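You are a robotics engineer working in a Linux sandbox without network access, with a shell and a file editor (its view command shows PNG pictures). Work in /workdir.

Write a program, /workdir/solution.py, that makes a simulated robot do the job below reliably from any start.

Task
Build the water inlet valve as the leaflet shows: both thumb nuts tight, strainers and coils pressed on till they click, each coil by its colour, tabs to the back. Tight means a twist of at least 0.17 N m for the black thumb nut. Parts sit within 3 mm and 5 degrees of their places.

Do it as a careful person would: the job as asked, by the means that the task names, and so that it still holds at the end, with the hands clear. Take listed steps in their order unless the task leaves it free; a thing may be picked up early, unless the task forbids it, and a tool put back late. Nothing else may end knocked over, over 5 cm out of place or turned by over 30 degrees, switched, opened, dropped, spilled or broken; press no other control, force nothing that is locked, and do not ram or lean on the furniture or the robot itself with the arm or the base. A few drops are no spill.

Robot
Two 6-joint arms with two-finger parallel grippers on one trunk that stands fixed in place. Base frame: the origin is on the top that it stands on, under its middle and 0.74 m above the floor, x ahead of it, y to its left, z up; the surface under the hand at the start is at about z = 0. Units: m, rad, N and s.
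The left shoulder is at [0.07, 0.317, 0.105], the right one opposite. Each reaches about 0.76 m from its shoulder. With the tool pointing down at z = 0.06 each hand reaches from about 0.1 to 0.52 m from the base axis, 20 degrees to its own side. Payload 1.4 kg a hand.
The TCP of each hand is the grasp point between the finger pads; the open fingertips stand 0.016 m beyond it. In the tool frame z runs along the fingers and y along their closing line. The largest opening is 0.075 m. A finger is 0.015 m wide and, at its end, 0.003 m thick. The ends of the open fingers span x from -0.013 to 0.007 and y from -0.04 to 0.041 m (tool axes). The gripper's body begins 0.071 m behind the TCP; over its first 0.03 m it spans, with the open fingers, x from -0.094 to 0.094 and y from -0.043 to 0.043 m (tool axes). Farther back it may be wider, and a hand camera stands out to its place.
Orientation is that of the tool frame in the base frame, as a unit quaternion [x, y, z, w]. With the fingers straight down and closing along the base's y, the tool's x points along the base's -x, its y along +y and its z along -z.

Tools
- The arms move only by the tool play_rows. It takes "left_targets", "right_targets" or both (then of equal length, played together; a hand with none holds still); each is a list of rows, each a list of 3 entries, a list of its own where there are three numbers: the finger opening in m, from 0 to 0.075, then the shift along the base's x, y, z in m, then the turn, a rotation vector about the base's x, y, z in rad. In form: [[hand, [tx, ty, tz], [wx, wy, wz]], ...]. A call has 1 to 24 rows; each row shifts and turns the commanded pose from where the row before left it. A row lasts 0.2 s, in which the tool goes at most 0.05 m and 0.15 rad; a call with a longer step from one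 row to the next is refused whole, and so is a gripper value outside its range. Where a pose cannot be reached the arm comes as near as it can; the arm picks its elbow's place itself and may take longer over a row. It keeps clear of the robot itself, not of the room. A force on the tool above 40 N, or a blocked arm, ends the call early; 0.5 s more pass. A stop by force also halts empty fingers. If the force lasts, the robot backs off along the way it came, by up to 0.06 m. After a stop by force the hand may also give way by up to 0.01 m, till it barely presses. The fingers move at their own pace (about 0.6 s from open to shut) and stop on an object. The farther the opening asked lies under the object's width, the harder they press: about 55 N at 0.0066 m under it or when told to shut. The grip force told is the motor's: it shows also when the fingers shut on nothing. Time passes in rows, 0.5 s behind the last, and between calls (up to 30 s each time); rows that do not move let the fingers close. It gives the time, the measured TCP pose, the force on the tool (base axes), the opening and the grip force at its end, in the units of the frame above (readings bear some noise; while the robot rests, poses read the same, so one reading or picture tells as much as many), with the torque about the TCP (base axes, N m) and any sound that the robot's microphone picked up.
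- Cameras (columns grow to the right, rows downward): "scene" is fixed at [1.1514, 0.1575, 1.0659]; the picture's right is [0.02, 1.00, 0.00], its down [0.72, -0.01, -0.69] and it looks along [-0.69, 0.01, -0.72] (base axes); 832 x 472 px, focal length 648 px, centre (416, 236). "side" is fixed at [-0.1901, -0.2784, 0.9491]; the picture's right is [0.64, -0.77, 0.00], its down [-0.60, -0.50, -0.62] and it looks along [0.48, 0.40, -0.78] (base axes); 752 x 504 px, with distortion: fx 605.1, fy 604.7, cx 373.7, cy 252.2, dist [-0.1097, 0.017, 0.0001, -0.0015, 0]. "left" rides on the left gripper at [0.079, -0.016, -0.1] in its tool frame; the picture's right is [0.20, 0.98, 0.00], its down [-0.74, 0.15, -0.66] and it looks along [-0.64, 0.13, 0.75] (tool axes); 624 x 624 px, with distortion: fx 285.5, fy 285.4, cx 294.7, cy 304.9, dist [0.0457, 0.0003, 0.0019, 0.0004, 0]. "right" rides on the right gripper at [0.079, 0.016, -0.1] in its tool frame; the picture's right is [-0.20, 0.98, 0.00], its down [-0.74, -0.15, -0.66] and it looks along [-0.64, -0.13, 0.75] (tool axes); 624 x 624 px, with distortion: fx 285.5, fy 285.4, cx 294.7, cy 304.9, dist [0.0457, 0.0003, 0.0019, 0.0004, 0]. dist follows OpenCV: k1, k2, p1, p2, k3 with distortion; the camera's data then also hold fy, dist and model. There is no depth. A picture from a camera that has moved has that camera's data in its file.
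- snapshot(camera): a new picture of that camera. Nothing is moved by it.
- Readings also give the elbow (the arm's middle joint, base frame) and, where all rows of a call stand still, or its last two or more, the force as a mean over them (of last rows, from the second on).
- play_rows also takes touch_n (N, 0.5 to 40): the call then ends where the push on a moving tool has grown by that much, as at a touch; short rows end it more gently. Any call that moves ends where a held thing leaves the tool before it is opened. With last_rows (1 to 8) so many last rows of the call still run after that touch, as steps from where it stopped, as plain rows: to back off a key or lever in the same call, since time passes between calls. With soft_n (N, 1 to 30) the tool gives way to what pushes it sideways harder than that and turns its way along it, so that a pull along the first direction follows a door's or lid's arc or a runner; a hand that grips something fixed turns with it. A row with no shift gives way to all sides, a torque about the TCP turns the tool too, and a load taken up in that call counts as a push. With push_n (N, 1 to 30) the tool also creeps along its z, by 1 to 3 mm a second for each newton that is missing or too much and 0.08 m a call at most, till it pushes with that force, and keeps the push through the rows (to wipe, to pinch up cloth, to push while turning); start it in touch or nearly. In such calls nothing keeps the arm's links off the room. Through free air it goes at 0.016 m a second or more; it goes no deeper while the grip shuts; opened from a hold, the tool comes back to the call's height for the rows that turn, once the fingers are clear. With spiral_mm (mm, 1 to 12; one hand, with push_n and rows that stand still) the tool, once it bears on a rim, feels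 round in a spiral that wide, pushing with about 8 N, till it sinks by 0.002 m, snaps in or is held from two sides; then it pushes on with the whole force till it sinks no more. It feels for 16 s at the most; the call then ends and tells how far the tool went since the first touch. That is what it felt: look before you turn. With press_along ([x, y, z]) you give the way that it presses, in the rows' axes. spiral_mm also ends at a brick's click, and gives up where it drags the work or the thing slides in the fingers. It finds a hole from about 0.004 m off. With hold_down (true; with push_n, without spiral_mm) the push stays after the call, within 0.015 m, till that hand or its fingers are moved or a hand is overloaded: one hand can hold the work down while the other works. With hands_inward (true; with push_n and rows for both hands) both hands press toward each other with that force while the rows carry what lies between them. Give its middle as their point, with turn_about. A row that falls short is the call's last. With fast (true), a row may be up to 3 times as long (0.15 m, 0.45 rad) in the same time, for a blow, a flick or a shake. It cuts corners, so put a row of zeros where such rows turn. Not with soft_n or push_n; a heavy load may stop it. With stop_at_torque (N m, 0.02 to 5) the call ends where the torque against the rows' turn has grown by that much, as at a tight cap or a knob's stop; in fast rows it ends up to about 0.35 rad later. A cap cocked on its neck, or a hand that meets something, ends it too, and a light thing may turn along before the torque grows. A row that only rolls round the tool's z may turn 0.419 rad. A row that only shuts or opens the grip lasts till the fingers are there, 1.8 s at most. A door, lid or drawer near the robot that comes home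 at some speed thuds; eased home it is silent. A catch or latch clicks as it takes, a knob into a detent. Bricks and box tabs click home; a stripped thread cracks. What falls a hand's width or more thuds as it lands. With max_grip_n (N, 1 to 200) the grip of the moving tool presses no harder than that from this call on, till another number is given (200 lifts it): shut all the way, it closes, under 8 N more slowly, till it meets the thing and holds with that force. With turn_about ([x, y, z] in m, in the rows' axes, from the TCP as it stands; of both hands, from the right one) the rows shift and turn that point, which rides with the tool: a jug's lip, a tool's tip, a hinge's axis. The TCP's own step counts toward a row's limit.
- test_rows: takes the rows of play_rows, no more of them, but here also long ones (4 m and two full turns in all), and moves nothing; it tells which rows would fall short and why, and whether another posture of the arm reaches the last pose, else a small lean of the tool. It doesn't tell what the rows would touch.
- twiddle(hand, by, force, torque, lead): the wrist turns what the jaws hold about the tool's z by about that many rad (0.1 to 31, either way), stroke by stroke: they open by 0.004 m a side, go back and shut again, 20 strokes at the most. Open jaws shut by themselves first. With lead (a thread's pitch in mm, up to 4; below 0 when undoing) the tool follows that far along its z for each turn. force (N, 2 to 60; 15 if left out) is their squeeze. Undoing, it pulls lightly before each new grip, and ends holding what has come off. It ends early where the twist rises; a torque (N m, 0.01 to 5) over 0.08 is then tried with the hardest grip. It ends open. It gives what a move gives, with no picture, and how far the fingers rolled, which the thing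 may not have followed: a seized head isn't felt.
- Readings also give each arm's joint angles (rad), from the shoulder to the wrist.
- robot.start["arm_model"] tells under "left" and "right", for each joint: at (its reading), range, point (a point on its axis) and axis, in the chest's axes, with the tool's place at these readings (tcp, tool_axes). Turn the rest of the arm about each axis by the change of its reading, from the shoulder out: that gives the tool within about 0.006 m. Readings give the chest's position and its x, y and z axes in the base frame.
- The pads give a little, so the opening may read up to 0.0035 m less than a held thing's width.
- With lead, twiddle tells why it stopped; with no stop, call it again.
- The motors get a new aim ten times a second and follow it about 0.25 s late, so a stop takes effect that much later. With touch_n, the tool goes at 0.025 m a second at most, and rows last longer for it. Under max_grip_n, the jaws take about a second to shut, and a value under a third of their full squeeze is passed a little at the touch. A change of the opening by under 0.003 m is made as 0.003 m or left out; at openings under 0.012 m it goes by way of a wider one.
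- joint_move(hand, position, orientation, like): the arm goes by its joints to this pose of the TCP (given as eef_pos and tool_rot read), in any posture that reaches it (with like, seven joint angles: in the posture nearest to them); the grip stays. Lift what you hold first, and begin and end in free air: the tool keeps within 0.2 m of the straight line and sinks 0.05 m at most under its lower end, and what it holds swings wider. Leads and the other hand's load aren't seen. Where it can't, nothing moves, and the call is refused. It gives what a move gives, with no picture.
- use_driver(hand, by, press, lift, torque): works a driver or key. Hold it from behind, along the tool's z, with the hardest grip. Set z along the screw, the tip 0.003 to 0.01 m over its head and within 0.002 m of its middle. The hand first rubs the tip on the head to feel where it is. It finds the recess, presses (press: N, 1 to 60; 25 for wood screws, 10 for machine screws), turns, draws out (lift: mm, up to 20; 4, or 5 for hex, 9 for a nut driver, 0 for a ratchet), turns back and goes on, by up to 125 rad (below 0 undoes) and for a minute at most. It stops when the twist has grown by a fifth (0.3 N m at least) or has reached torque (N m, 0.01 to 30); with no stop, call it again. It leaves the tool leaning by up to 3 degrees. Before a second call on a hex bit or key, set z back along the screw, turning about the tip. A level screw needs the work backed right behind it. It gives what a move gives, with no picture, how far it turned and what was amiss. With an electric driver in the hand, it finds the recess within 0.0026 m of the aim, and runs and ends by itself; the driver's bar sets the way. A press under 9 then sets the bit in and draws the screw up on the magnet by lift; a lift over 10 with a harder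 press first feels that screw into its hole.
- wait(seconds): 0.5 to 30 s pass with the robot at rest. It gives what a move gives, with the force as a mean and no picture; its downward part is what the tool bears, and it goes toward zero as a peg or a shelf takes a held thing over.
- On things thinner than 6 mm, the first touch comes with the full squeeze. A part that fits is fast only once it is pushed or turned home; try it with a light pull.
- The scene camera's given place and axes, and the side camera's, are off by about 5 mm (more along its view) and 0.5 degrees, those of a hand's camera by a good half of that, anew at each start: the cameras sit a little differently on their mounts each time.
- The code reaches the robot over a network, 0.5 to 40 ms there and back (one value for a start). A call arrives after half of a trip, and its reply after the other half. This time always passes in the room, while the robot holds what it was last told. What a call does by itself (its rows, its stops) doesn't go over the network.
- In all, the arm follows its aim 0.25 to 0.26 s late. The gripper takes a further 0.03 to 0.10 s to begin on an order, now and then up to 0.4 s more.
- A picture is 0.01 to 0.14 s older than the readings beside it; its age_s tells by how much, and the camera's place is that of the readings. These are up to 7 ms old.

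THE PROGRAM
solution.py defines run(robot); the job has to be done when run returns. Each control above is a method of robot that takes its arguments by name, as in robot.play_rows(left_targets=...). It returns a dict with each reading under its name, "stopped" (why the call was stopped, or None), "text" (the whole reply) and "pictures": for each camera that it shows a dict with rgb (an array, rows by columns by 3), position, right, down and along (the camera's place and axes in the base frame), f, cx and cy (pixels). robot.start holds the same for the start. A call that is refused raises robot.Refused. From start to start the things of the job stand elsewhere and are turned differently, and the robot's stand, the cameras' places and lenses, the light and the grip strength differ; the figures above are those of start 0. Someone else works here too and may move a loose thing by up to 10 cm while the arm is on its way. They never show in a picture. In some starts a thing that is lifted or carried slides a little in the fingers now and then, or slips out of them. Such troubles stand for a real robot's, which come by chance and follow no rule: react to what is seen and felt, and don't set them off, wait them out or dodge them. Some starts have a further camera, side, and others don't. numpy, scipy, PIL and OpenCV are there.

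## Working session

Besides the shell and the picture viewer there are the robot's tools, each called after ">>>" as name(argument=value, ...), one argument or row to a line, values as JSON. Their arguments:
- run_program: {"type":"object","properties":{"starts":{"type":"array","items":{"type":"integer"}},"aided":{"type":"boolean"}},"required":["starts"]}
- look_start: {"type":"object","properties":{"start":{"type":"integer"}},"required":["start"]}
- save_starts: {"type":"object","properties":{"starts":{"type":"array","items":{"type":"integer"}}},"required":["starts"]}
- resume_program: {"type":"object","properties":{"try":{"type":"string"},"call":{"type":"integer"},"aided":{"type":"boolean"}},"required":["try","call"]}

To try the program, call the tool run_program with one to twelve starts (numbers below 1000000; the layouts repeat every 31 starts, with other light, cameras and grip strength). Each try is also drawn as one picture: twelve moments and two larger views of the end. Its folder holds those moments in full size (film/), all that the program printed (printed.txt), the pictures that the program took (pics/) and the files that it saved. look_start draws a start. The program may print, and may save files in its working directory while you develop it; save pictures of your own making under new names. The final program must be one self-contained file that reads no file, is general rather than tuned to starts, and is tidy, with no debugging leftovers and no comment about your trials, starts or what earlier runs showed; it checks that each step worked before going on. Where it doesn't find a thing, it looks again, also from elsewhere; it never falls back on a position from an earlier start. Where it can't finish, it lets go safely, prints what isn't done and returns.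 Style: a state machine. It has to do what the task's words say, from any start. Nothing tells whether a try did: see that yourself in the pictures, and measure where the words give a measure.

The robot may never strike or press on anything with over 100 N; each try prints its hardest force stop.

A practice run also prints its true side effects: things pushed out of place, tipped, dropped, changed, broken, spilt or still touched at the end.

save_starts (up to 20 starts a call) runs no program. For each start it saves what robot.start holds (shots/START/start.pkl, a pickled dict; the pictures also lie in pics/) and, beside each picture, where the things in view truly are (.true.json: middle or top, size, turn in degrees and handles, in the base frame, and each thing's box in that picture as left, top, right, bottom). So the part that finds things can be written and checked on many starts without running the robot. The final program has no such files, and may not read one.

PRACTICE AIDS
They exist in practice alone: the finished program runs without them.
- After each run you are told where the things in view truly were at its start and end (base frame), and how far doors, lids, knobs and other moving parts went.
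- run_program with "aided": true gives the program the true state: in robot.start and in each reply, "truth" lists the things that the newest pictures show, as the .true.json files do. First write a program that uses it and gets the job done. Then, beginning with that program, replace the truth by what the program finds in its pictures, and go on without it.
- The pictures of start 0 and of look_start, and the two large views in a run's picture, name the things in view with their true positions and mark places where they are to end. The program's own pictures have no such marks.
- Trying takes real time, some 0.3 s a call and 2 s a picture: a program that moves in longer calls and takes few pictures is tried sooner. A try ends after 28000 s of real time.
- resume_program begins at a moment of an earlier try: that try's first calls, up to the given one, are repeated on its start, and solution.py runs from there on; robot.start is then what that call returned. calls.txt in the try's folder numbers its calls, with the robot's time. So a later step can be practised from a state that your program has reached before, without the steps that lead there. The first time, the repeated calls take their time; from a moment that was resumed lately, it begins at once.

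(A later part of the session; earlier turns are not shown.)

View /workdir/v/s.png

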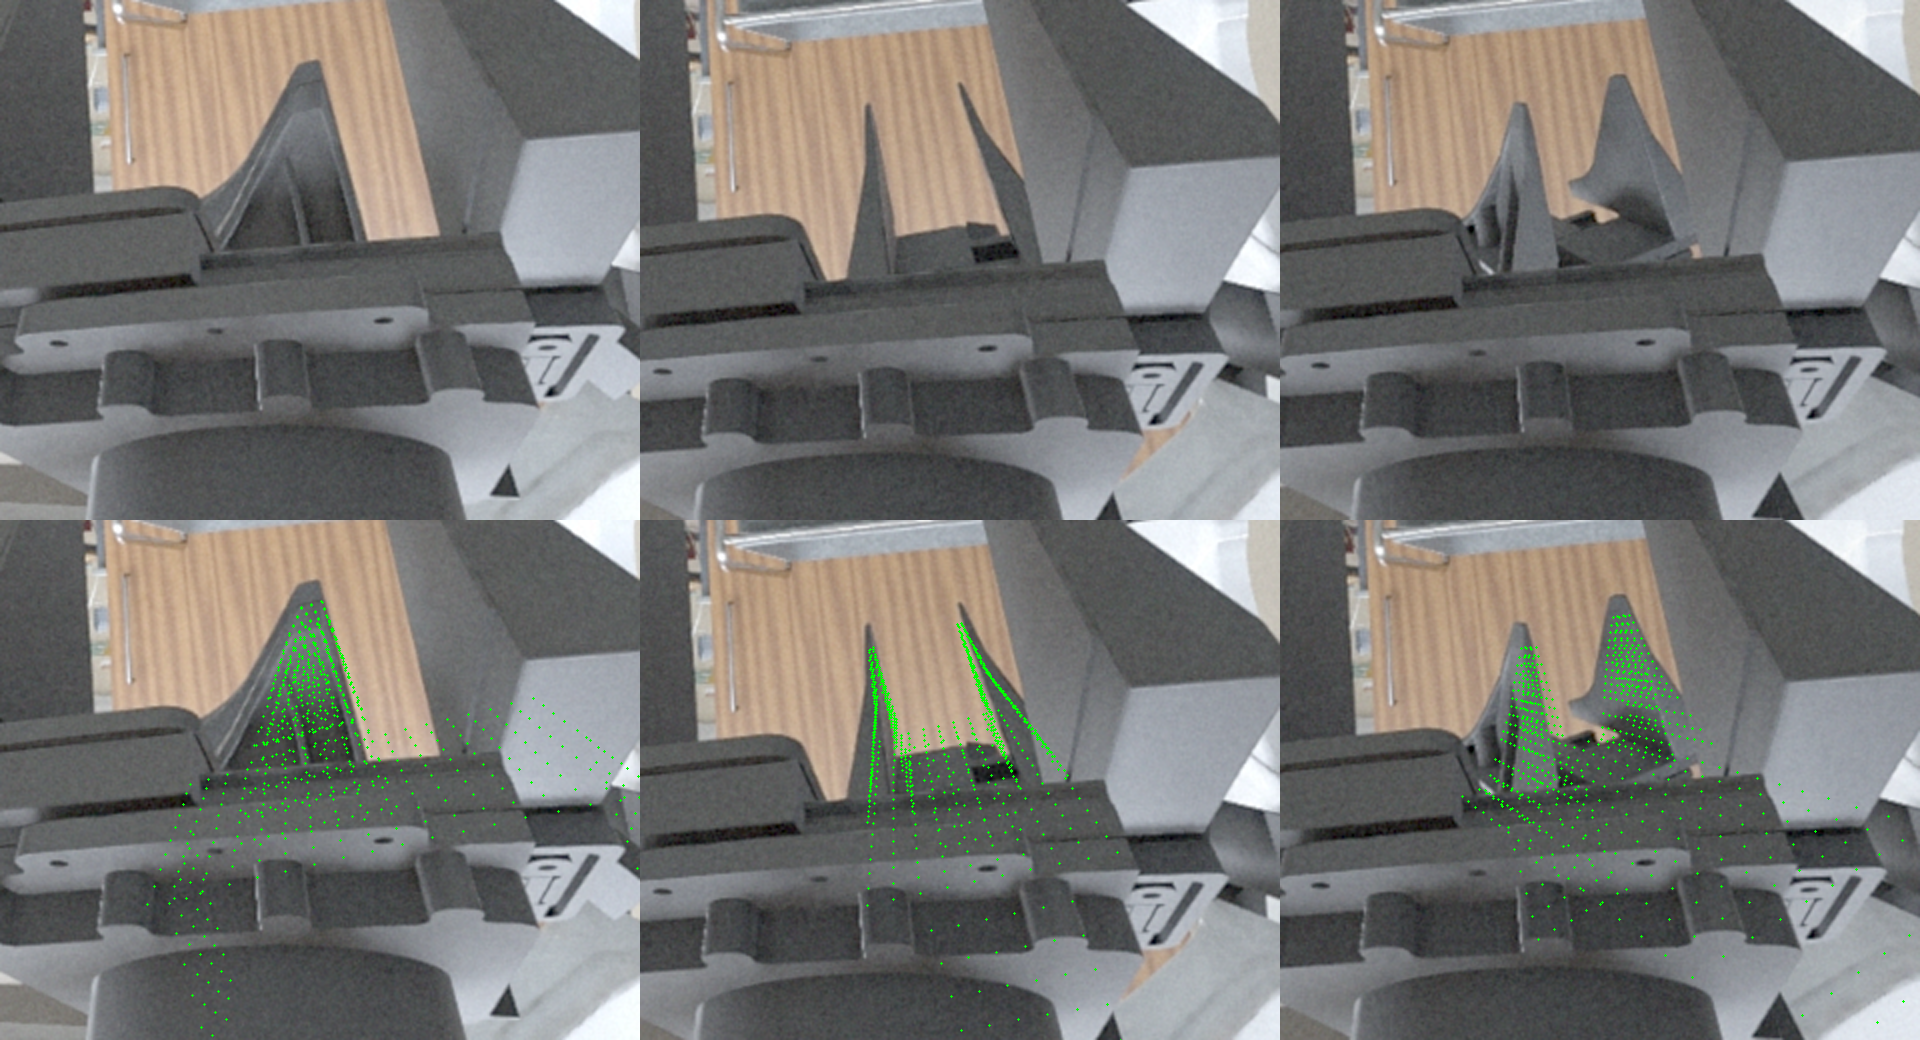

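```bash
cd /workdir && wc -l src/*.py && cat src/g_hands.py
```

```text
    96 src/a_geometry.py
   276 src/b_arm.py
   305 src/c_vision.py
   238 src/d_models.py
   214 src/e_search.py
   362 src/f_bench.py
   595 src/g_hands.py
   256 src/h_job.py
  2342 total


# ----------------------------------------------------------------------------------- handling

LOOK = 22 * MM  # how far above a part's top the fingertips wait while the camera looks at it

# Twists in N m as they are read, which is with up to 0.15 N m of the joints' friction.  The lesser
# one counts where the pads slip on the knurl before the other is reached.
AMPLE_TWIST, LEAST_TWIST = 0.45, 0.34
ROUND_NUT = 35 * MM  # the fingers' opening between strokes
LEANS = (0, -0.23, 0.23, -0.46, 0.46, -0.69)
RIGHTING_LEANS = LEANS + (0.69, -0.6, 0.6)


@dataclass
class Grasp:
    """How an arm takes a part: the tool's heading against the part, and its lean.  Where the tool
    has to stand aside, along the closing line, one finger draws the part in as they shut."""
    arm: Arm
    kind: Kind
    heading: float
    lean: float = 0.0
    aside: float = 0.0
    spare: float = 20 * MM  # how much wider than the part the fingers open
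    shallow: float = 0.0    # how much higher than usual they stay
    cost: float = 0.0

    @property
    def opening(self):
        return self.kind.width + self.spare + 2 * abs(self.aside)

    @property
    def sweep(self):
        """Openings that the fingers pass through as they shut."""
        return [*np.arange(self.opening, 0 if self.aside else self.kind.width, -12 * MM), self.kind.width]

    def tool(self, lower=0.0):
        """The tool's pose in the part's frame."""
        R = pointing_down(self.heading, self.lean)
        height = self.kind.tips + self.shallow - lower + 4 * MM + 3 * MM * abs(self.lean)
        return pose(R, UP * height - R[:, 2] * (TIP - 4 * MM) + R[:, 1] * self.aside)

    def gets_round(self):
        """Whether the open fingers clear the part itself."""
        points = apply(self.tool(), hand_points(self.opening))
        return not self.kind.fallen or self.kind.shape.distance(points).min() > 4 * MM

    def risk(self):
        if self.kind.fallen:
            risk = 12 * max(0.25, self.righted()[0]) + 25 * min(0.5, abs(np.sin(self.heading))) * bool(self.kind.grips)
        else:
            risk = 2 * abs(self.lean) + 0.4 * abs(np.sin(2 * self.heading)) * bool(self.kind.grips)
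        return risk + 3 * bool(self.aside) + 2 * (self.spare < 15 * MM) + 3 * bool(self.shallow)

    def likeness(self, other):
        """1 if another grasp puts the fingers in the same places, 2 if the whole hand."""
        turn = self.heading - other.heading
        return (self.arm is other.arm and abs(np.sin(turn)) < 0.6) * (
            1 + (np.cos(turn) > 0 and abs(self.lean - other.lean) < 0.15))

    def righted(self):
        """The least tilt that leaning the tool over leaves a fallen part with, and that lean."""
        part = (inv(self.tool()) @ self.kind.shape.lie)[:3, :3]
        return min((tilt_of(pointing_down(0, lean) @ part), lean) for lean in RIGHTING_LEANS)


class Planner:
    """Chooses grasps, wrist turns and places that the arms can reach with the fingers clear."""

    def __init__(self, bench):
        self.bench = bench

    def cost(self, arm, tool, gaps, but=None, rise=0.012):
        """How awkward a tool pose is with these openings; None if it can't be had, also when raised by rise."""
        q = arm.joints_for(tool)
        if q is None or arm.chain.margin(q) < 0.07:
            return None
        q = arm.joints_for(shifted(tool, UP * rise), q)
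        if q is None or arm.chain.margin(q) < 0.04:
            return None
        points = apply(tool, np.vstack([hand_points(gap) for gap in gaps]))
        room = self.bench.clearance(points, but)
        wrist = apply(arm.stand, arm.chain.frames(q)[2][3:]) + [0.06, 0, 0]
        to_leaflet = self.bench.far + 0.02 - (np.vstack([points, wrist]) @ [1, 0, -0.37]).max()
        if room < 1.0 * MM or to_leaflet < 0:
            return None
        return (0.15 * abs(q[5]) + 3 * max(0.0, 0.25 - arm.chain.margin(q)) + 10 * max(0.0, 0.06 - to_leaflet)
                + max(0.0, 9 - room / MM) * (0.25 + np.hypot(*tool[:2, 2])))

    def feasible(self, arm, tool, gap, rise=0.03):
        """Asks the robot whether it gets there and has some room to correct, without meeting itself."""
        self.bench.make_room(arm)
        try:
            goal, outward = arm.reaching(tool), arm.outward(tool[:3, 3])
            asides = [np.cross(UP, outward), -UP, -np.cross(UP, outward)] + [UP * k - outward for k in (0, 4, 8, 12)]
            room = [arm.reaching(shifted(tool, 7 * MM * aside), goal) for aside in asides]
            way = arm.route(arm.q, arm.reaching(shifted(tool, UP * rise), goal), Bench.TRAVEL)
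            return arm.allows(way[::-(len(way) // 16 + 1)][::-1] + [goal] + room, gap)
        except Setback:
            return False

    def can_take(self, grasp, T):
        return self.feasible(grasp.arm, T @ grasp.tool(), grasp.opening)

    def picks(self, arm, part, leans=(0,)):
        """The grasps of a part by an arm, the best first."""
        kind, grasps = part.kind, []
        if apart(arm.base, part.position) > 0.55:
            return grasps
        cramped = len(leans) > 1 and kind is not PLATE and apart(arm.base, part.position) < 0.14
        for heading, lean, off_centre, spare, shallow in product(
                ALL_ROUND if kind.grips is None else kind.grips, leans, range(1 + cramped), (20 * MM, 11 * MM),
                range(1 + (kind.fallen or kind in COILS))):
            outward = np.sign(np.sin(arm.azimuth(part.position) - yaw_of(part.pose) - heading))
            aside = off_centre * outward * (OPEN - kind.width - spare) / 2
            grasp = Grasp(arm, kind, heading, lean, aside, spare, shallow * 5 * MM)
            cost = self.cost(arm, part.upright @ grasp.tool(), grasp.sweep, part) if grasp.gets_round() else None
            if cost is not None:
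                grasp.cost = cost + grasp.risk() + 3 * sum(map(grasp.likeness, part.spurned))
                grasps.append(grasp)
        return sorted(grasps, key=lambda grasp: grasp.cost)

    def fitting(self, grasp, seat):
        """The least awkward turn for a part so held to go into its seat: (cost, turn), or None."""
        kind, options = grasp.kind, []
        for turn in ALL_ROUND if kind.turns is None else kind.turns:
            tool = self.bench.valve @ seat.pose(turn, kind.seated + kind.slide) @ grasp.tool()
            cost = self.cost(grasp.arm, tool, [kind.width + 5 * MM], rise=kind.mouths[0] - kind.seated + 2 * MM)
            if cost is not None:
                options.append((cost + 0.3 * abs(np.cos(turn + grasp.heading)), turn, tool))
        return next(((cost, turn) for cost, turn, tool in sorted(options, key=lambda option: option[0])
                     if self.feasible(grasp.arm, tool, kind.width)), None)

    def fittings(self, seat):
        """For each heading of the builder's tool on a part that can go into the seat: (cost, turn)."""
        kind, builder = seat.kind, self.bench.builder
        if kind.grips is None:
            best = self.fitting(Grasp(builder, kind, 0.0), seat)
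            return {heading: (best[0], best[1] - heading) for heading in ALL_ROUND if best}
        found = {heading: self.fitting(Grasp(builder, kind, heading), seat) for heading in kind.grips}
        return {heading: best for heading, best in found.items() if best}

    def direct(self, part, fittings):
        """The builder's best upright grasp that leads straight into the seat, or None."""
        grasps = [grasp for grasp in self.picks(self.bench.builder, part) if grasp.heading in fittings]
        grasps.sort(key=lambda grasp: grasp.cost + fittings[grasp.heading][0])
        return next((grasp for grasp in grasps if self.can_take(grasp, part.upright)), None)

    def any_grasp(self, part):
        """The best grasp by either arm, leaning if it has to."""
        leans = RIGHTING_LEANS if part.kind.fallen else LEANS
        grasps = [grasp for arm in self.bench.arms for grasp in self.picks(arm, part, leans)]
        grasps.sort(key=lambda grasp: grasp.cost)
        return next((grasp for grasp in grasps if self.can_take(grasp, part.upright)), None)

    def poke(self, part):
        """A way to set the shut fingertips on a part's middle, corner first so as to catch in a hole; or None."""
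        kind, grasps = part.kind, []
        for arm, heading, lean in product(self.bench.arms, kind.grips if kind is PLATE else ALL_ROUND, (0.3, -0.3)):
            grasp = Grasp(arm, kind, heading, lean, spare=-kind.width, shallow=kind.top - kind.tips + 3 * MM)
            grasp.cost = self.cost(arm, part.upright @ grasp.tool(6 * MM), [0.0], part)
            grasps += [] if grasp.cost is None else [grasp]
        grasps.sort(key=lambda grasp: grasp.cost - grasp.lean)
        return next((grasp for grasp in grasps if self.can_take(grasp, part.upright)), None)

    def free_places(self, kind, but, strain):
        """For each spot where a part has room round it, its poses there; the least strain first."""
        bench = self.bench
        length = kind.span + 0.014
        footprint = np.mgrid[-length:length + MM:length / 6, 0:1, 0.008:1].reshape(3, -1).T
        for on_tray, room in product((False, True), (0.045, 0.03)):
            for spot in sorted(bench.ground(), key=strain):
                if (bench.on_tray(spot) == on_tray and strain(spot) < 1
                        and all(apart(spot, other) > 0.05 for other in bench.blocked)):
                    places = [standing(spot, yaw) for yaw in ALL_ROUND]
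                    yield [T for T in places if bench.clearance(apply(T, footprint), but) > room]

    def righting(self, grasp, part):
        """Where a fallen part is set down with the tool leaning the other way.  If that is not
        enough to stand it up, the arm can do the same once more there."""
        arm, (tilt, lean) = grasp.arm, grasp.righted()
        leaning = [replace(grasp, lean=way * lean).tool() for way in ((1, -1) if tilt > 0.4 else (1,))]

        def strain(spot):
            return (0.5 * apart(spot, part.position) + 2 * max(0.0, 0.24 - apart(spot, (0, 0)))
                    + 2 * max(0.0, apart(spot, arm.base) - 0.33) + (not 0.18 < apart(spot, arm.base) < 0.42))

        def suits(T):
            return (self.bench.clearance(apply(T @ leaning[0], hand_points(grasp.opening)), part) > 6 * MM
                    and all(self.cost(arm, T @ tool, [grasp.opening], part, 0.035) is not None for tool in leaning))

        for places in self.free_places(grasp.kind, part, strain):
            places.sort(key=lambda T: abs(np.cos(yaw_of(T) + grasp.heading - arm.azimuth(T[:3, 3]))))
            for T in islice(filter(suits, places), 2):
                if all(self.feasible(arm, T @ tool, grasp.opening) for tool in leaning):
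                    return T @ leaning[0] @ inv(grasp.tool())
        return None

    def strain(self, spot):
        """How ill a spot suits for handing a part over; 1 or more where it does not."""
        bench = self.bench
        return (sum(max(0.0, apart(spot, arm.base) - 0.3) for arm in bench.arms) + max(0.0, 0.17 - apart(spot, (0, 0)))
                + (not 0.17 < apart(spot, bench.builder.base) < 0.43))

    def staging(self, grasp, part, fittings):
        """Where the part, so held, is best put down for the builder to take it into its seat."""
        kind = grasp.kind
        if kind.fallen:
            return self.righting(grasp, part)
        for places in self.free_places(kind, part, self.strain):
            options = []
            for T in places:
                cost = self.cost(grasp.arm, T @ grasp.tool(), [kind.width + 20 * MM], part)
                if cost is None:
                    continue
                next_grasps = [] if kind.grips is None else self.picks(self.bench.builder, Part(kind, T))
                onward = [g.cost + fittings[g.heading][0] for g in next_grasps if g.heading in fittings]
                if onward or kind.grips is None:
                    options.append((cost + min(onward, default=0.0), T))
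            for _, T in sorted(options, key=lambda option: option[0])[:4]:
                if self.can_take(grasp, T) and self.direct(Part(kind, T), fittings):
                    return T
        return None


class Hand:
    """An arm at work on one part."""

    def __init__(self, bench, grasp):
        self.bench, self.grasp, self.arm, self.kind = bench, grasp, grasp.arm, grasp.kind
        self.held = None   # the part's pose in the tool's frame
        self.grip_gap = 0.0

    # Taking.

    def locate(self, view, guess, close):
        """A loose part's pose as this view shows it, or None; from close up it is known quite well."""
        kind, shape = self.kind, self.bench.in_context(self.kind.shape, guess)
        doubt = [0.7 * DEG, 0.7 * DEG, 1e-4 if kind.grips is None else 10 * DEG, 5 * MM, 5 * MM, 3 * MM]

        def measure(turns):
            start = snap(view, shape, [stepped(guess, [0, 0, t * DEG, 0, 0, 0]) for t in turns], 8 if close else 22)
            return fit(view, shape, start, doubt, widths=(3, 3, 2, 2, 1.5, 1, 1))

        found = measure((0,) if kind.grips is None else (-4, 0, 4) if kind is PLATE or close else (-10, 0, 10))
        if kind in COILS and not close:
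            turned = measure(range(0, 360, 10))
            found = turned if turned.quality > found.quality + 0.07 else found
        return found.pose if found.quality > (0.38 if close else 0.43) - 0.08 * kind.fallen else None

    def grasp_pose(self, part):
        """The fingertips reach past the plate's lower face where that is off the table."""
        return part.upright @ self.grasp.tool(3 * MM if self.kind is PLATE and part.position[2] > 10 * MM else 0)

    def approach(self, part):
        """Brings the open fingers round the part; tells whether it is still turned as was planned for."""
        arm, kind, yaw = self.arm, self.kind, yaw_of(part.pose)
        arm.opening = self.grasp.opening
        rise = UP * (kind.top - kind.tips + LOOK)
        self.bench.travel(arm, arm.reaching(shifted(self.grasp_pose(part), rise)))
        self.look_at(part, close=False)
        if abs(wrap(yaw_of(part.pose) - yaw)) > 20 * DEG:
            return False
        above = shifted(self.grasp_pose(part), UP * 3 * MM)
        if not (arm.line(shifted(above, 0.6 * rise)) and arm.line(above, still=2)):
            raise Setback("the fingers were stopped on their way down")
        self.look_at(part, close=True)
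        return True

    def look_at(self, part, close):
        seen = self.locate(self.bench.picture(self.arm), part.pose, close)
        if seen is None:
            raise Setback(f"the {self.kind.name} is no longer where it was")
        part.pose = seen

    def surround(self, part):
        """Brings the open fingers to just where they are to shut; gives the tool's pose."""
< truncated lines 288-293 >
...        return self.arm.pose()
        raise Setback(f"the fingers did not get round the {self.kind.name}")

    def take(self, part):
        """Shuts the fingers on the part.  If they meet a wider bit of it, they were too low; if none, too high."""
        arm, kind = self.arm, self.kind
        for _ in range(2):
            before = self.surround(part)
            arm.grip(0.0)
            if abs(arm.gap + MM - kind.width) < (0.6 * kind.width if kind.fallen else 3.5 * MM):
                break
            part.pose = shifted(part.pose, UP * np.sign(arm.gap - kind.width) * 2.5 * MM)
            arm.grip(self.grasp.opening)
        else:
            raise Setback(f"the fingers did not close on the {kind.name}")
        self.grip_gap = arm.gap
        held = inv(before) @ part.pose
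        held[1, 3] -= apply(held, self.pivot)[1]
        if kind is PLATE:
            held[:3, :3] = self.grasp.tool()[:3, :3].T
        self.held = held

    def drag(self, part):
        """Draws the part toward where there is most room; only a little if it lies high up."""
        arm = self.arm
        ways = [rot(UP * angle)[:, 0] for angle in ALL_ROUND]
        way = max(ways, key=lambda way: self.bench.clearance(apply(part.pose, [self.pivot]) + 0.015 * way, part))
        arm.line(shifted(self.surround(part), -UP * 5 * MM), pace=0.15)
        self.bear(3)
        start = arm.pose()
        for reach in np.arange(4, 60, 4) * MM:
            moved = arm.play([arm.bearing(arm.reaching(shifted(start, way * reach), arm.q), 3)])
            if not moved or (arm.pose() - start)[:3, 3] @ way > (8 if part.position[2] > 20 * MM else 25) * MM:
                break
        arm.play([arm.q])
        arm.rise(LOOK, pace=0.3)

    def lift(self):
        """Raises the part clear of the table or of its seat, and looks at how it is held."""
        foot = self.foot()[:3, 3]
        if self.bench.over_valve(foot):
            self.arm.rise(max(0.0, self.kind.mouths[0] + 9 * MM - foot[2]), pace=0.2)
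        else:
            self.arm.rise(25 * MM)
        self.check_hold()
        self.look_in_hand(self.bench.picture(self.arm), fresh=True)

    @property
    def pivot(self):
        """The point of the part that lies between the fingertips."""
        return UP * min(self.kind.tips + 4 * MM, self.kind.top / 2 + self.kind.tips / 2)

    # Carrying.

    def holding(self):
        return self.held is not None and abs(self.arm.gap - self.grip_gap) < 2.5 * MM

    def check_hold(self):
        if not self.holding():
            raise Setback(f"the {self.kind.name} slipped out of the fingers")

    def foot(self):
        return self.arm.pose() @ self.held

    def carry(self, target, height):
        """Takes the part to the pose target, with its foot at least height over the table on the way."""
        arm = self.arm
        try:
            self.bench.travel(arm, arm.reaching(target @ inv(self.held)), height + (arm.pose() - self.foot())[2, 3])
        finally:
            self.check_hold()

    def look_in_hand(self, view, fresh=False):
        """Measures how the part sits in the fingers, and hides it for what else is looked for.
        An earlier measure stands till another one is clearly better, as when the part has slid."""
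        shape, guess = self.kind.shape, view.tool @ self.held
        doubt = np.array([DEG, DEG, 1e-4 if self.kind.grips is None else 3 * DEG] + [1.5 * MM] * 3)
        wide_doubt = 3 * doubt
        if self.kind is DIAPHRAGM:  # rubber gives in the grip, so its size tells little of its distance
            shape = shape.squashed(self.held[1, :3], (13 * MM - self.arm.gap) / (29 * MM))
            doubt[5] = 0.3 * MM
        measure = lambda guess, doubt: fit(view, shape, guess, doubt, self.pivot, (2, 1.5, 1, 1))
        known = fit(view, shape, guess, doubt / 30, self.pivot, (1,))
        found = best_of([measure(guess, doubt), measure(snap(view, shape, [guess], 7), doubt)])
        slid = lambda: found.quality > max(0.45, 1.7 * known.quality)
        if found.quality < 0.55 or slid():
            pivot = apply(self.held, self.pivot)
            swung = [view.tool @ pose(rot([0, tilt * DEG, 0]), pivot) @ shifted(self.held, -pivot)
                     for tilt in range(-32, 33, 8)]
            other = best_of([measure(snap(view, shape, [T], 20), wide_doubt) for T in swung])
            fooled = self.kind is DIAPHRAGM and not recognise(view, DIAPHRAGM, other.pose)  # by a bowl's edge
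            found = other if other.quality > found.quality + 0.1 and not fooled else found
        if fresh or slid():
            self.held = inv(view.tool) @ found.pose
        view.hide(shape.hulls(), view.tool @ self.held)

    # Putting down.

    def lower(self, target):
        """Lowers the part straight onto the pose target and a little beyond; gives how far it stops short."""
        self.arm.line(shifted(target, -UP * 1.5 * MM) @ inv(self.held), pace=0.15)
        return self.foot()[2, 3] - target[2, 3]

    def bear(self, force, q=None):
        """Presses straight down from the readings q; tells whether the arm went through with it."""
        arm = self.arm
        aim = arm.bearing(arm.q if q is None else q, force)
        return arm.play([arm.aim + (aim - arm.aim) * share for share in (1 / 3, 2 / 3, 1, 1)])

    def open(self):
        """Eases off and opens the fingers as far as there is room."""
        arm = self.arm
        arm.play([arm.q])
        roomy = lambda gap: self.bench.clearance(apply(arm.pose(), hand_points(gap))) > 2.5 * MM
        arm.grip(next(filter(roomy, self.kind.width + np.array([20, 14, 9]) * MM), self.kind.width + 5 * MM))

    def let_go(self):
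        self.open()
        self.held = None
        self.arm.anchor()
        self.arm.rise(self.kind.top - self.kind.tips + LOOK, pace=0.3)

    def set_down(self, target):
        """Puts the part on the table; gives its pose there."""
        arm = self.arm
        target = shifted(target, -UP * apply(target, np.vstack(self.kind.shape.hulls()))[:, 2].min())
        self.carry(shifted(target, UP * 25 * MM), 0.1)
        self.look_in_hand(self.bench.picture(arm))
        arm.line(shifted(target, UP * 8 * MM) @ inv(self.held))
        arm.settle(shifted(target, UP * 7 * MM) @ inv(self.held), 4 * MM, 3 * MM, 0.7 * DEG)
        if self.lower(shifted(target, -UP * 1.5 * MM)) > 11 * MM:
            self.bench.blocked.append(target[:3, 3])
            raise Setback(f"something is in the way of the {self.kind.name}")
        self.check_hold()
        placed = self.foot()
        self.let_go()
        return standing(placed[:3, 3], yaw_of(placed))

    # Fitting.

    def sight(self):
        """One picture tells both how the part is held and where the valve is; gives the valve's pose."""
        self.check_hold()
        view = self.bench.picture(self.arm)
        self.look_in_hand(view)
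        if tilt_of(self.grasp.tool() @ self.held) > 10 * DEG:
            raise Setback(f"the {self.kind.name} has swung in the fingers")
        return self.bench.follow_valve(view)

    def sinking(self, depth):
        """The turn of the shoulder alone that lowers the part by depth, and the level drift it brings."""
        twist = self.arm.chain.jacobian(self.arm.link + self.arm.offset)[1][:, 1]
        way = twist[:3] + np.cross(twist[3:], (self.foot() - self.arm.pose())[:3, 3])
        angle = -depth / way[2]
        return angle, way * angle * [1, 1, 0]

    def align(self, place):
        """Holds the part over a place on the valve till a picture shows that the shoulder alone
        will lower it in; gives that place's pose."""
        for look in range(8):
            mouth = self.sight() @ place
            error = difference(self.foot(), mouth)
            landing = error[:3] + self.sinking(error[2] + MM)[1]
            miss = np.hypot(*landing[:2]) + abs(error[5]) * self.kind.span
            if (miss < (0.5 + 0.04 * look) * MM and 0.3 * MM < error[2] < 4.5 * MM
                    and np.linalg.norm(error[3:]) < 1.5 * DEG):
                break
            goal = shifted(mouth, UP * 2.5 * MM - self.sinking(3.5 * MM)[1])
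            self.arm.settle(goal @ inv(self.held), 0.3 * MM, 0.9 * MM, 0.8 * DEG,
                            0.15 * DEG if self.kind.span else 0.8 * DEG, tries=16)
            self.arm.play([self.arm.aim])
        return mouth

    def learn_from_rim(self, place):
        """A part that bears on the rim is level with it, which tells its distance from the camera."""
        rim = self.sight() @ place
        sight_line = self.held[:3, 3] - self.arm.mount[:3, 3]
        sight_line /= (self.arm.pose()[:3, :3] @ sight_line)[2]
        rise = rim[2, 3] - self.foot()[2, 3]
        if abs(rise) < 3.5 * MM:
            self.held = shifted(self.held, sight_line * rise)

    def enter(self, mouth, place):
        """Lowers the part into the mouth by the shoulder alone; tells whether it went in."""
        arm, shoulder = self.arm, np.eye(6)[1]
        start, height = arm.q + shoulder * arm.FRICTION[1], self.foot()[2, 3] - mouth[2, 3]
        for depths in (np.linspace(-height, 5 * MM, 5), (6.5 * MM, 8 * MM)):
            arm.play([start + shoulder * self.sinking(height + depth)[0] for depth in [*depths, depths[-1]]])
            if mouth[2, 3] - self.foot()[2, 3] > 3 * MM:
                return True
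        if self.kind.grips is None:
            self.learn_from_rim(place)
        arm.play([start - shoulder * (2 * arm.FRICTION[1] + self.sinking(MM)[0])] * 2)
        arm.anchor()
        return False

    def insert(self, seat, turn):
        """Takes the part through the mouths of its seat and down as far as it goes by itself."""
        kind = self.kind
        self.carry(self.bench.valve @ seat.pose(turn, kind.mouths[0] + 9 * MM), 0.1)
        mouth, self.arm.clicks = None, 0
        for height in kind.mouths:
            if mouth is not None:
                self.arm.line(shifted(mouth, UP * (height + 6 * MM - mouth[2, 3])) @ inv(self.held), 0.15, still=2)
            for scatter in (0, 0, 0.3, 0.4, 0.5, 0.7, 0.9):
                place = shifted(seat.pose(turn, height), self.bench.chance.normal(0, scatter * MM, 3) * [1, 1, 0])
                mouth = self.align(place)
                if self.enter(mouth, place):
                    break
            else:
                raise Setback(f"the {seat} does not go in")
        rest = shifted(mouth, UP * (kind.seated + kind.slide - kind.mouths[-1]))
        short = self.lower(rest)
        if kind is not DIAPHRAGM:
            self.bear(3)
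            short = self.foot()[2, 3] - rest[2, 3]
        self.check_hold()
        if short > (6 if kind.fasten == "press" else 3.5) * MM:
            raise Setback(f"the {seat} stops short")
        return rest

    def press(self):
        """Presses harder and harder till the part clicks; tells whether it did."""
        arm, q = self.arm, self.arm.q
        for force in np.arange(6, 50, 3):
            if not self.bear(force, q) or arm.clicks or arm.force[2] > 35:
                break
        self.bear(0, q)
        return arm.clicks > 0

    def get_on_top(self, rest):
        """Lets the part go where it rests and sets the fingertips on its rim."""
        arm = self.arm
        on_top = pose(pointing_down(heading_of(arm.pose())), rest[:3, 3] + UP * (self.kind.top + TIP))
        self.open()
        arm.anchor()
        arm.line(shifted(on_top, UP * 9 * MM), pace=0.3)
        arm.settle(shifted(on_top, UP * 7 * MM), 1.0 * MM, 1.5 * MM)
        arm.grip(self.kind.width - 8 * MM)
        arm.line(shifted(on_top, -UP * MM), pace=0.15)

    # Screwing: the tool swings about the nut's axis; swing is its turn from pointing outward, clockwise.

    def swung(self, axis, swing):
        return pose(pointing_down(self.arm.azimuth(axis) - swing), axis)

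    def swing(self, axis):
        return wrap(self.arm.azimuth(axis) - heading_of(self.arm.pose()))

    def arc(self, axis, end):
        start, path = self.swing(axis), [self.arm.q]
        for swing in np.linspace(start, end, int(abs(end - start) / 0.14) + 2)[1:]:
            path.append(self.arm.reaching(self.swung(axis, swing), path[-1]))
        return path[1:]

    def swing_limit(self, axis, side):
        """How far the tool can swing to that side and open there."""
        arm, swing = self.arm, self.swing(axis)
        for limit in side * np.arange(1.6, side * swing, -0.1):
            path = self.arc(axis, limit + 0.15 * side)
            if self.roomy(axis, limit) and min(map(arm.chain.margin, path)) > 0.03 and arm.allows(path, ROUND_NUT):
                return limit
        return swing

    def roomy(self, axis, swing):
        points = apply(self.swung(axis, swing), hand_points(ROUND_NUT))
        return self.bench.clearance(points[points[:, 2] > NUT.mouths[0]]) > 4.5 * MM

    def regrip(self, axis, swing):
        """Lets the nut go and takes it again at that swing; the fingers hop, to keep off the next tube."""
        arm = self.arm
        arm.play([arm.q])
        arm.grip(ROUND_NUT)
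        arm.anchor()
        hop = self.arc(axis + UP * 8 * MM, swing)
        over = arm.reaching(self.swung(axis + UP * 8 * MM, self.swing(axis)), arm.q)
        arm.follow([over, over, *hop, hop[-1], arm.reaching(self.swung(axis, swing), hop[-1])])
        arm.settle(self.swung(axis, swing), 1.5 * MM, 1.5 * MM, 2 * DEG)
        arm.grip(0.0)
        self.check_hold()

    def tighten(self, axis, limit):
        """Turns on in small steps till the twist is ample; gives the greatest twist that was read."""
        arm, most = self.arm, 0.0
        for swing in np.arange(self.swing(axis), limit, 4 * DEG)[1:]:
            moved = arm.play([arm.reaching(self.swung(axis, swing), arm.q)] * 2)
            most = max(most, arm.torque[2])
            if most > AMPLE_TWIST or not moved:
                break
        return most

    def screw(self, rest):
        """Runs the nut down stroke by stroke and tightens it; tells whether it got tight."""
        arm = self.arm
        axis = rest[:3, 3] + UP * (TIP + 5.5 * MM - self.kind.slide)
        first, last = self.swing_limit(axis, -1), self.swing_limit(axis, 1)
        turned, twists = 0.0, []
        while turned < 70 and last - first > 0.5:
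            self.regrip(axis, first)
            path = self.arc(axis, last)
            if turned < 5:
                self.bear(2)
                path = [arm.bearing(q, 2) for q in path]
            ran = arm.play(path, stop_at_torque=0.1)
            turned += max(0.5, self.swing(axis) - first)
            if not ran and turned > 15:
                starts = np.arange(min(-0.5, last - 1.2), first, -0.1)
                self.regrip(axis, next((start for start in starts if self.roomy(axis, start)), first))
                twists.append(self.tighten(axis, min(last, 0.9)))
                if twists[-1] > AMPLE_TWIST or min([0.0, *twists][-2:]) > LEAST_TWIST:
                    return True
        return False
```

```bash
cd /workdir && cat src/h_job.py | head -420
```

```text
# --------------------------------------------------------------------------- the state machine

class Job:
    """Each state is a method that does its bit and returns the next state."""

    PATIENCE = 10  # setbacks that one step may have

    def __init__(self, robot):
        self.bench = Bench(robot)
        self.planner = Planner(self.bench)
        self.views = []
        self.seat = None       # the step at hand
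        self.fittings = None   # how the builder can bring a part into that seat
        self.part = self.hand = None
        self.place = None      # where the part is put down, unless it goes straight into the seat
        self.rest = None       # where it has come to rest in the seat
        self.fastened = False  # it has clicked, or it is tight
        self.unchecked = False  # a part may be in or on the seat
        self.spot = None       # where a part was lost
        self.setbacks = self.rounds = 0

    def run(self):
        state = self.wake
        while state is not None:
            try:
                state = state()
            except (Setback, self.bench.robot.Refused, ArithmeticError, ValueError) as setback:
                print(f"Setback: {setback}.")
                self.setbacks += 1
                endings = [self.give_up, self.withdraw, self.report]
                state = ([self.recover] * self.PATIENCE + endings)[self.setbacks - 1]

    # Getting to know the bench.

    def wake(self):
        bench = self.bench
        for arm in bench.arms:
            bench.calibrate_mount(arm, bench.robot.start["pictures"][arm.side])
            bench.park(arm)
        return self.survey

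    def survey(self):
        self.views = self.bench.survey()
        return self.calibrate

    def calibrate(self):
        bench = self.bench
        guess = bench.find_valve(self.views)
        if guess is None:
            raise Setback("the valve is not to be seen")
        bench.builder, bench.helper = sorted(bench.arms, key=lambda arm: apart(arm.base, guess[:3, 3]))
        bench.valve = None
        bench.valve = bench.calibrate_joints(bench.builder, guess)
        bench.calibrate_joints(bench.helper, bench.valve)
        for view in self.views:
            view.camera = view.arm.pose(view.joints) @ view.arm.mount
        bench.trays = find_trays(self.views, bench)
        bench.parts = find_parts(self.views, bench)
        self.seat, self.setbacks = bench.seats[0], 0
        return self.choose if self.all_found() else self.search

    def all_found(self):
        return not any(self.bench.lacks(kind, self.bench.parts) for kind in KINDS)

    def search(self):
        """Looks for loose parts where one was lost and, if any is still lacking, everywhere."""
        bench, name, spot, self.spot = self.bench, self.seat.kind.name, self.spot, None
        older = bench.parts if spot is None else sorted(bench.parts, key=lambda part: -apart(part.position, spot))
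        views = bench.survey(spot)
        if spot is None:
            bench.trays = find_trays(views, bench)
        if spot is None or bench.over_valve(spot, 0.05):
            views += bench.survey_valve()
        bench.note(with_fallen(find_parts(views, bench, name), views, bench, name), older)
        return self.choose if spot is None or self.all_found() else self.search

    # One step of the leaflet.

    def choose(self):
        """Picks a part for the seat at hand and the way of that part: straight in, or by a stop."""
        bench, planner = self.bench, self.planner
        self.hand = self.place = None
        self.rounds += 1
        if self.rounds > 2 * self.PATIENCE:
            return self.give_up
        parts = [part for part in bench.parts if part.kind.name == self.seat.kind.name]
        if not parts:
            raise Setback(f"no {self.seat.kind.name} is to be seen")
        self.fittings = planner.fittings(self.seat)
        on_valve = [part for part in parts if bench.over_valve(part.position)]
        parts = on_valve or sorted(parts, key=lambda part: apart(part.position, bench.builder.base))
        for self.part in parts:
            grasp = None if self.part.kind.fallen else planner.direct(self.part, self.fittings)
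            if grasp is None:
                grasp = planner.any_grasp(self.part)
                self.place = grasp and planner.staging(grasp, self.part, self.fittings)
                if self.place is None:
                    continue
            self.hand = Hand(bench, grasp)
            return self.pick
        for self.part in parts:
            grasp = planner.poke(self.part) if self.fittings else None
            if grasp is not None:
                self.hand = Hand(bench, grasp)
                return self.drag
        raise Setback(f"no {self.seat.kind.name} can be brought to its seat")

    def drag(self):
        """A part that lies too close to something for the fingers is drawn clear and looked for anew."""
        self.part.doubted = True
        if self.hand.approach(self.part):
            self.hand.drag(self.part)
        self.hand, self.spot = None, self.part.position
        return self.search

    def pick(self):
        hand, part = self.hand, self.part
        self.fastened, part.doubted = False, True
        part.spurned.append(hand.grasp)
        if not hand.approach(part):
            part.doubted, part.spurned = False, []
            return self.choose
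        hand.take(part)
        self.bench.parts.remove(part)
        self.rest = self.bench.valve @ self.seat.pose(0, NUT.seated + NUT.slide)
        if part.kind is NUT and np.linalg.norm(part.position - self.rest[:3, 3] + UP * 3 * MM) < 6 * MM:
            self.rest[:2, 3] = part.position[:2]
            return self.screw
        hand.lift()
        return self.insert if self.place is None else self.put_aside if part.kind.fallen else self.hand_over

    def hand_over(self):
        """A fallen part that is let go settles by itself, so it has to be looked for."""
        placed = self.hand.set_down(self.place)
        if self.hand.kind.fallen:
            self.hand, self.spot = None, placed[:3, 3]
            return self.search
        self.bench.parts.append(Part(self.seat.kind, placed))
        return self.choose

    def insert(self):
        self.rest = self.hand.insert(self.seat, self.fittings[self.hand.grasp.heading][1])
        return {"lay": self.release, "press": self.press, "screw": self.screw}[self.seat.kind.fasten]

    def press(self):
        """A coil is pressed on as it is held; round a strainer, the fingertips would bear on the port."""
        self.fastened = self.seat.kind in COILS and self.hand.press()
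        return self.release if self.fastened else self.press_on_top

    def press_on_top(self):
        self.hand.get_on_top(self.rest)
        self.fastened = self.hand.press()
        if not self.fastened:
            raise Setback(f"the {self.seat} does not click")
        return self.release

    def screw(self):
        self.fastened = self.hand.screw(self.rest)
        return self.release

    def release(self):
        self.hand.let_go()
        return self.check

    def check(self):
        if not self.is_done(self.bench.in_seat(self.seat, self.bench.picture(self.hand.arm))):
            raise Setback(f"the {self.seat} is not home")
        return self.tick_off

    def is_done(self, T):
        return T is not None and self.seat.holds(T) and (self.fastened or self.seat.kind.fasten == "lay")

    def tick_off(self):
        self.seat.done, self.hand = True, None
        self.fastened = self.unchecked = False
        self.setbacks = self.rounds = 0
        waiting = [seat for seat in self.bench.seats if not seat.done]
        if waiting:
            self.seat = waiting[0]
            return self.choose
        return self.withdraw

    # Setbacks and endings.

    def recover(self):
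        """A part that is still held gets another go, or is put down to be taken anew."""
        bench, hand = self.bench, self.hand
        if self.seat is None:
            return self.survey
        if hand is not None and hand.holding() and not self.fastened:
            hand.lift()
            if bench.valve_lost:
                bench.refind_valve()
                return self.put_aside
            return self.insert if self.place is None and self.setbacks % 2 else self.put_aside
        if hand is not None:
            self.hand, self.spot = None, hand.arm.pose()[:3, 3]
            self.unchecked = bench.over_valve(self.spot, 0.03)
            hand.let_go()
        if bench.valve_lost:
            bench.refind_valve()
        return self.inspect if self.unchecked else self.search

    def put_aside(self):
        self.fittings = self.planner.fittings(self.seat)
        self.place = self.planner.staging(self.hand.grasp, self.part, self.fittings)
        if self.place is None:
            raise Setback(f"there is no room to put the {self.seat.kind.name} down")
        return self.hand_over

    def inspect(self):
        """Takes a close look at the seat: its part may be home, sit askew or be missing."""
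        bench, seat, kind = self.bench, self.seat, self.seat.kind
        bench.parts = [part for part in bench.parts if not bench.over_valve(part.position)]
        self.fittings = self.planner.fittings(seat)
        headings = sorted(self.fittings, key=lambda heading: self.fittings[heading][0])
        seen = None
        for heading, height in zip(headings * 2, (LOOK / 2, LOOK)):
            over = seat.pose(self.fittings[heading][1], kind.mouths[0] + kind.top - kind.tips + height)
            tool = bench.valve @ over @ Grasp(bench.builder, kind, heading).tool()
            bench.travel(bench.builder, bench.builder.reaching(tool))
            T = bench.in_seat(seat, bench.picture(bench.builder))
            if self.is_done(T):
                return self.tick_off
            seen = seen if T is None else T
        self.unchecked = False
        if seen is None:
            return self.tick_off if self.fastened else self.search
        bench.parts.append(Part(kind, bench.valve @ seen))
        return self.choose

    def give_up(self):
        """Puts down what is held, on the bare table if there is room."""
        hand = self.hand
        if hand is not None and hand.holding() and not self.fastened:
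            hand.lift()
            self.put_aside()
            self.hand_over()
        return self.withdraw

    def withdraw(self):
        if self.hand is not None and self.hand.held is not None:
            self.hand.let_go()
        if self.bench.active is not None:
            self.bench.park(self.bench.active)
        return self.report

    def report(self):
        missing = [str(seat) for seat in self.bench.seats if not seat.done]
        print("Not done: " + ", ".join(missing) + "." if missing else "The valve is built.")


def run(robot):
    Job(robot).run()
```

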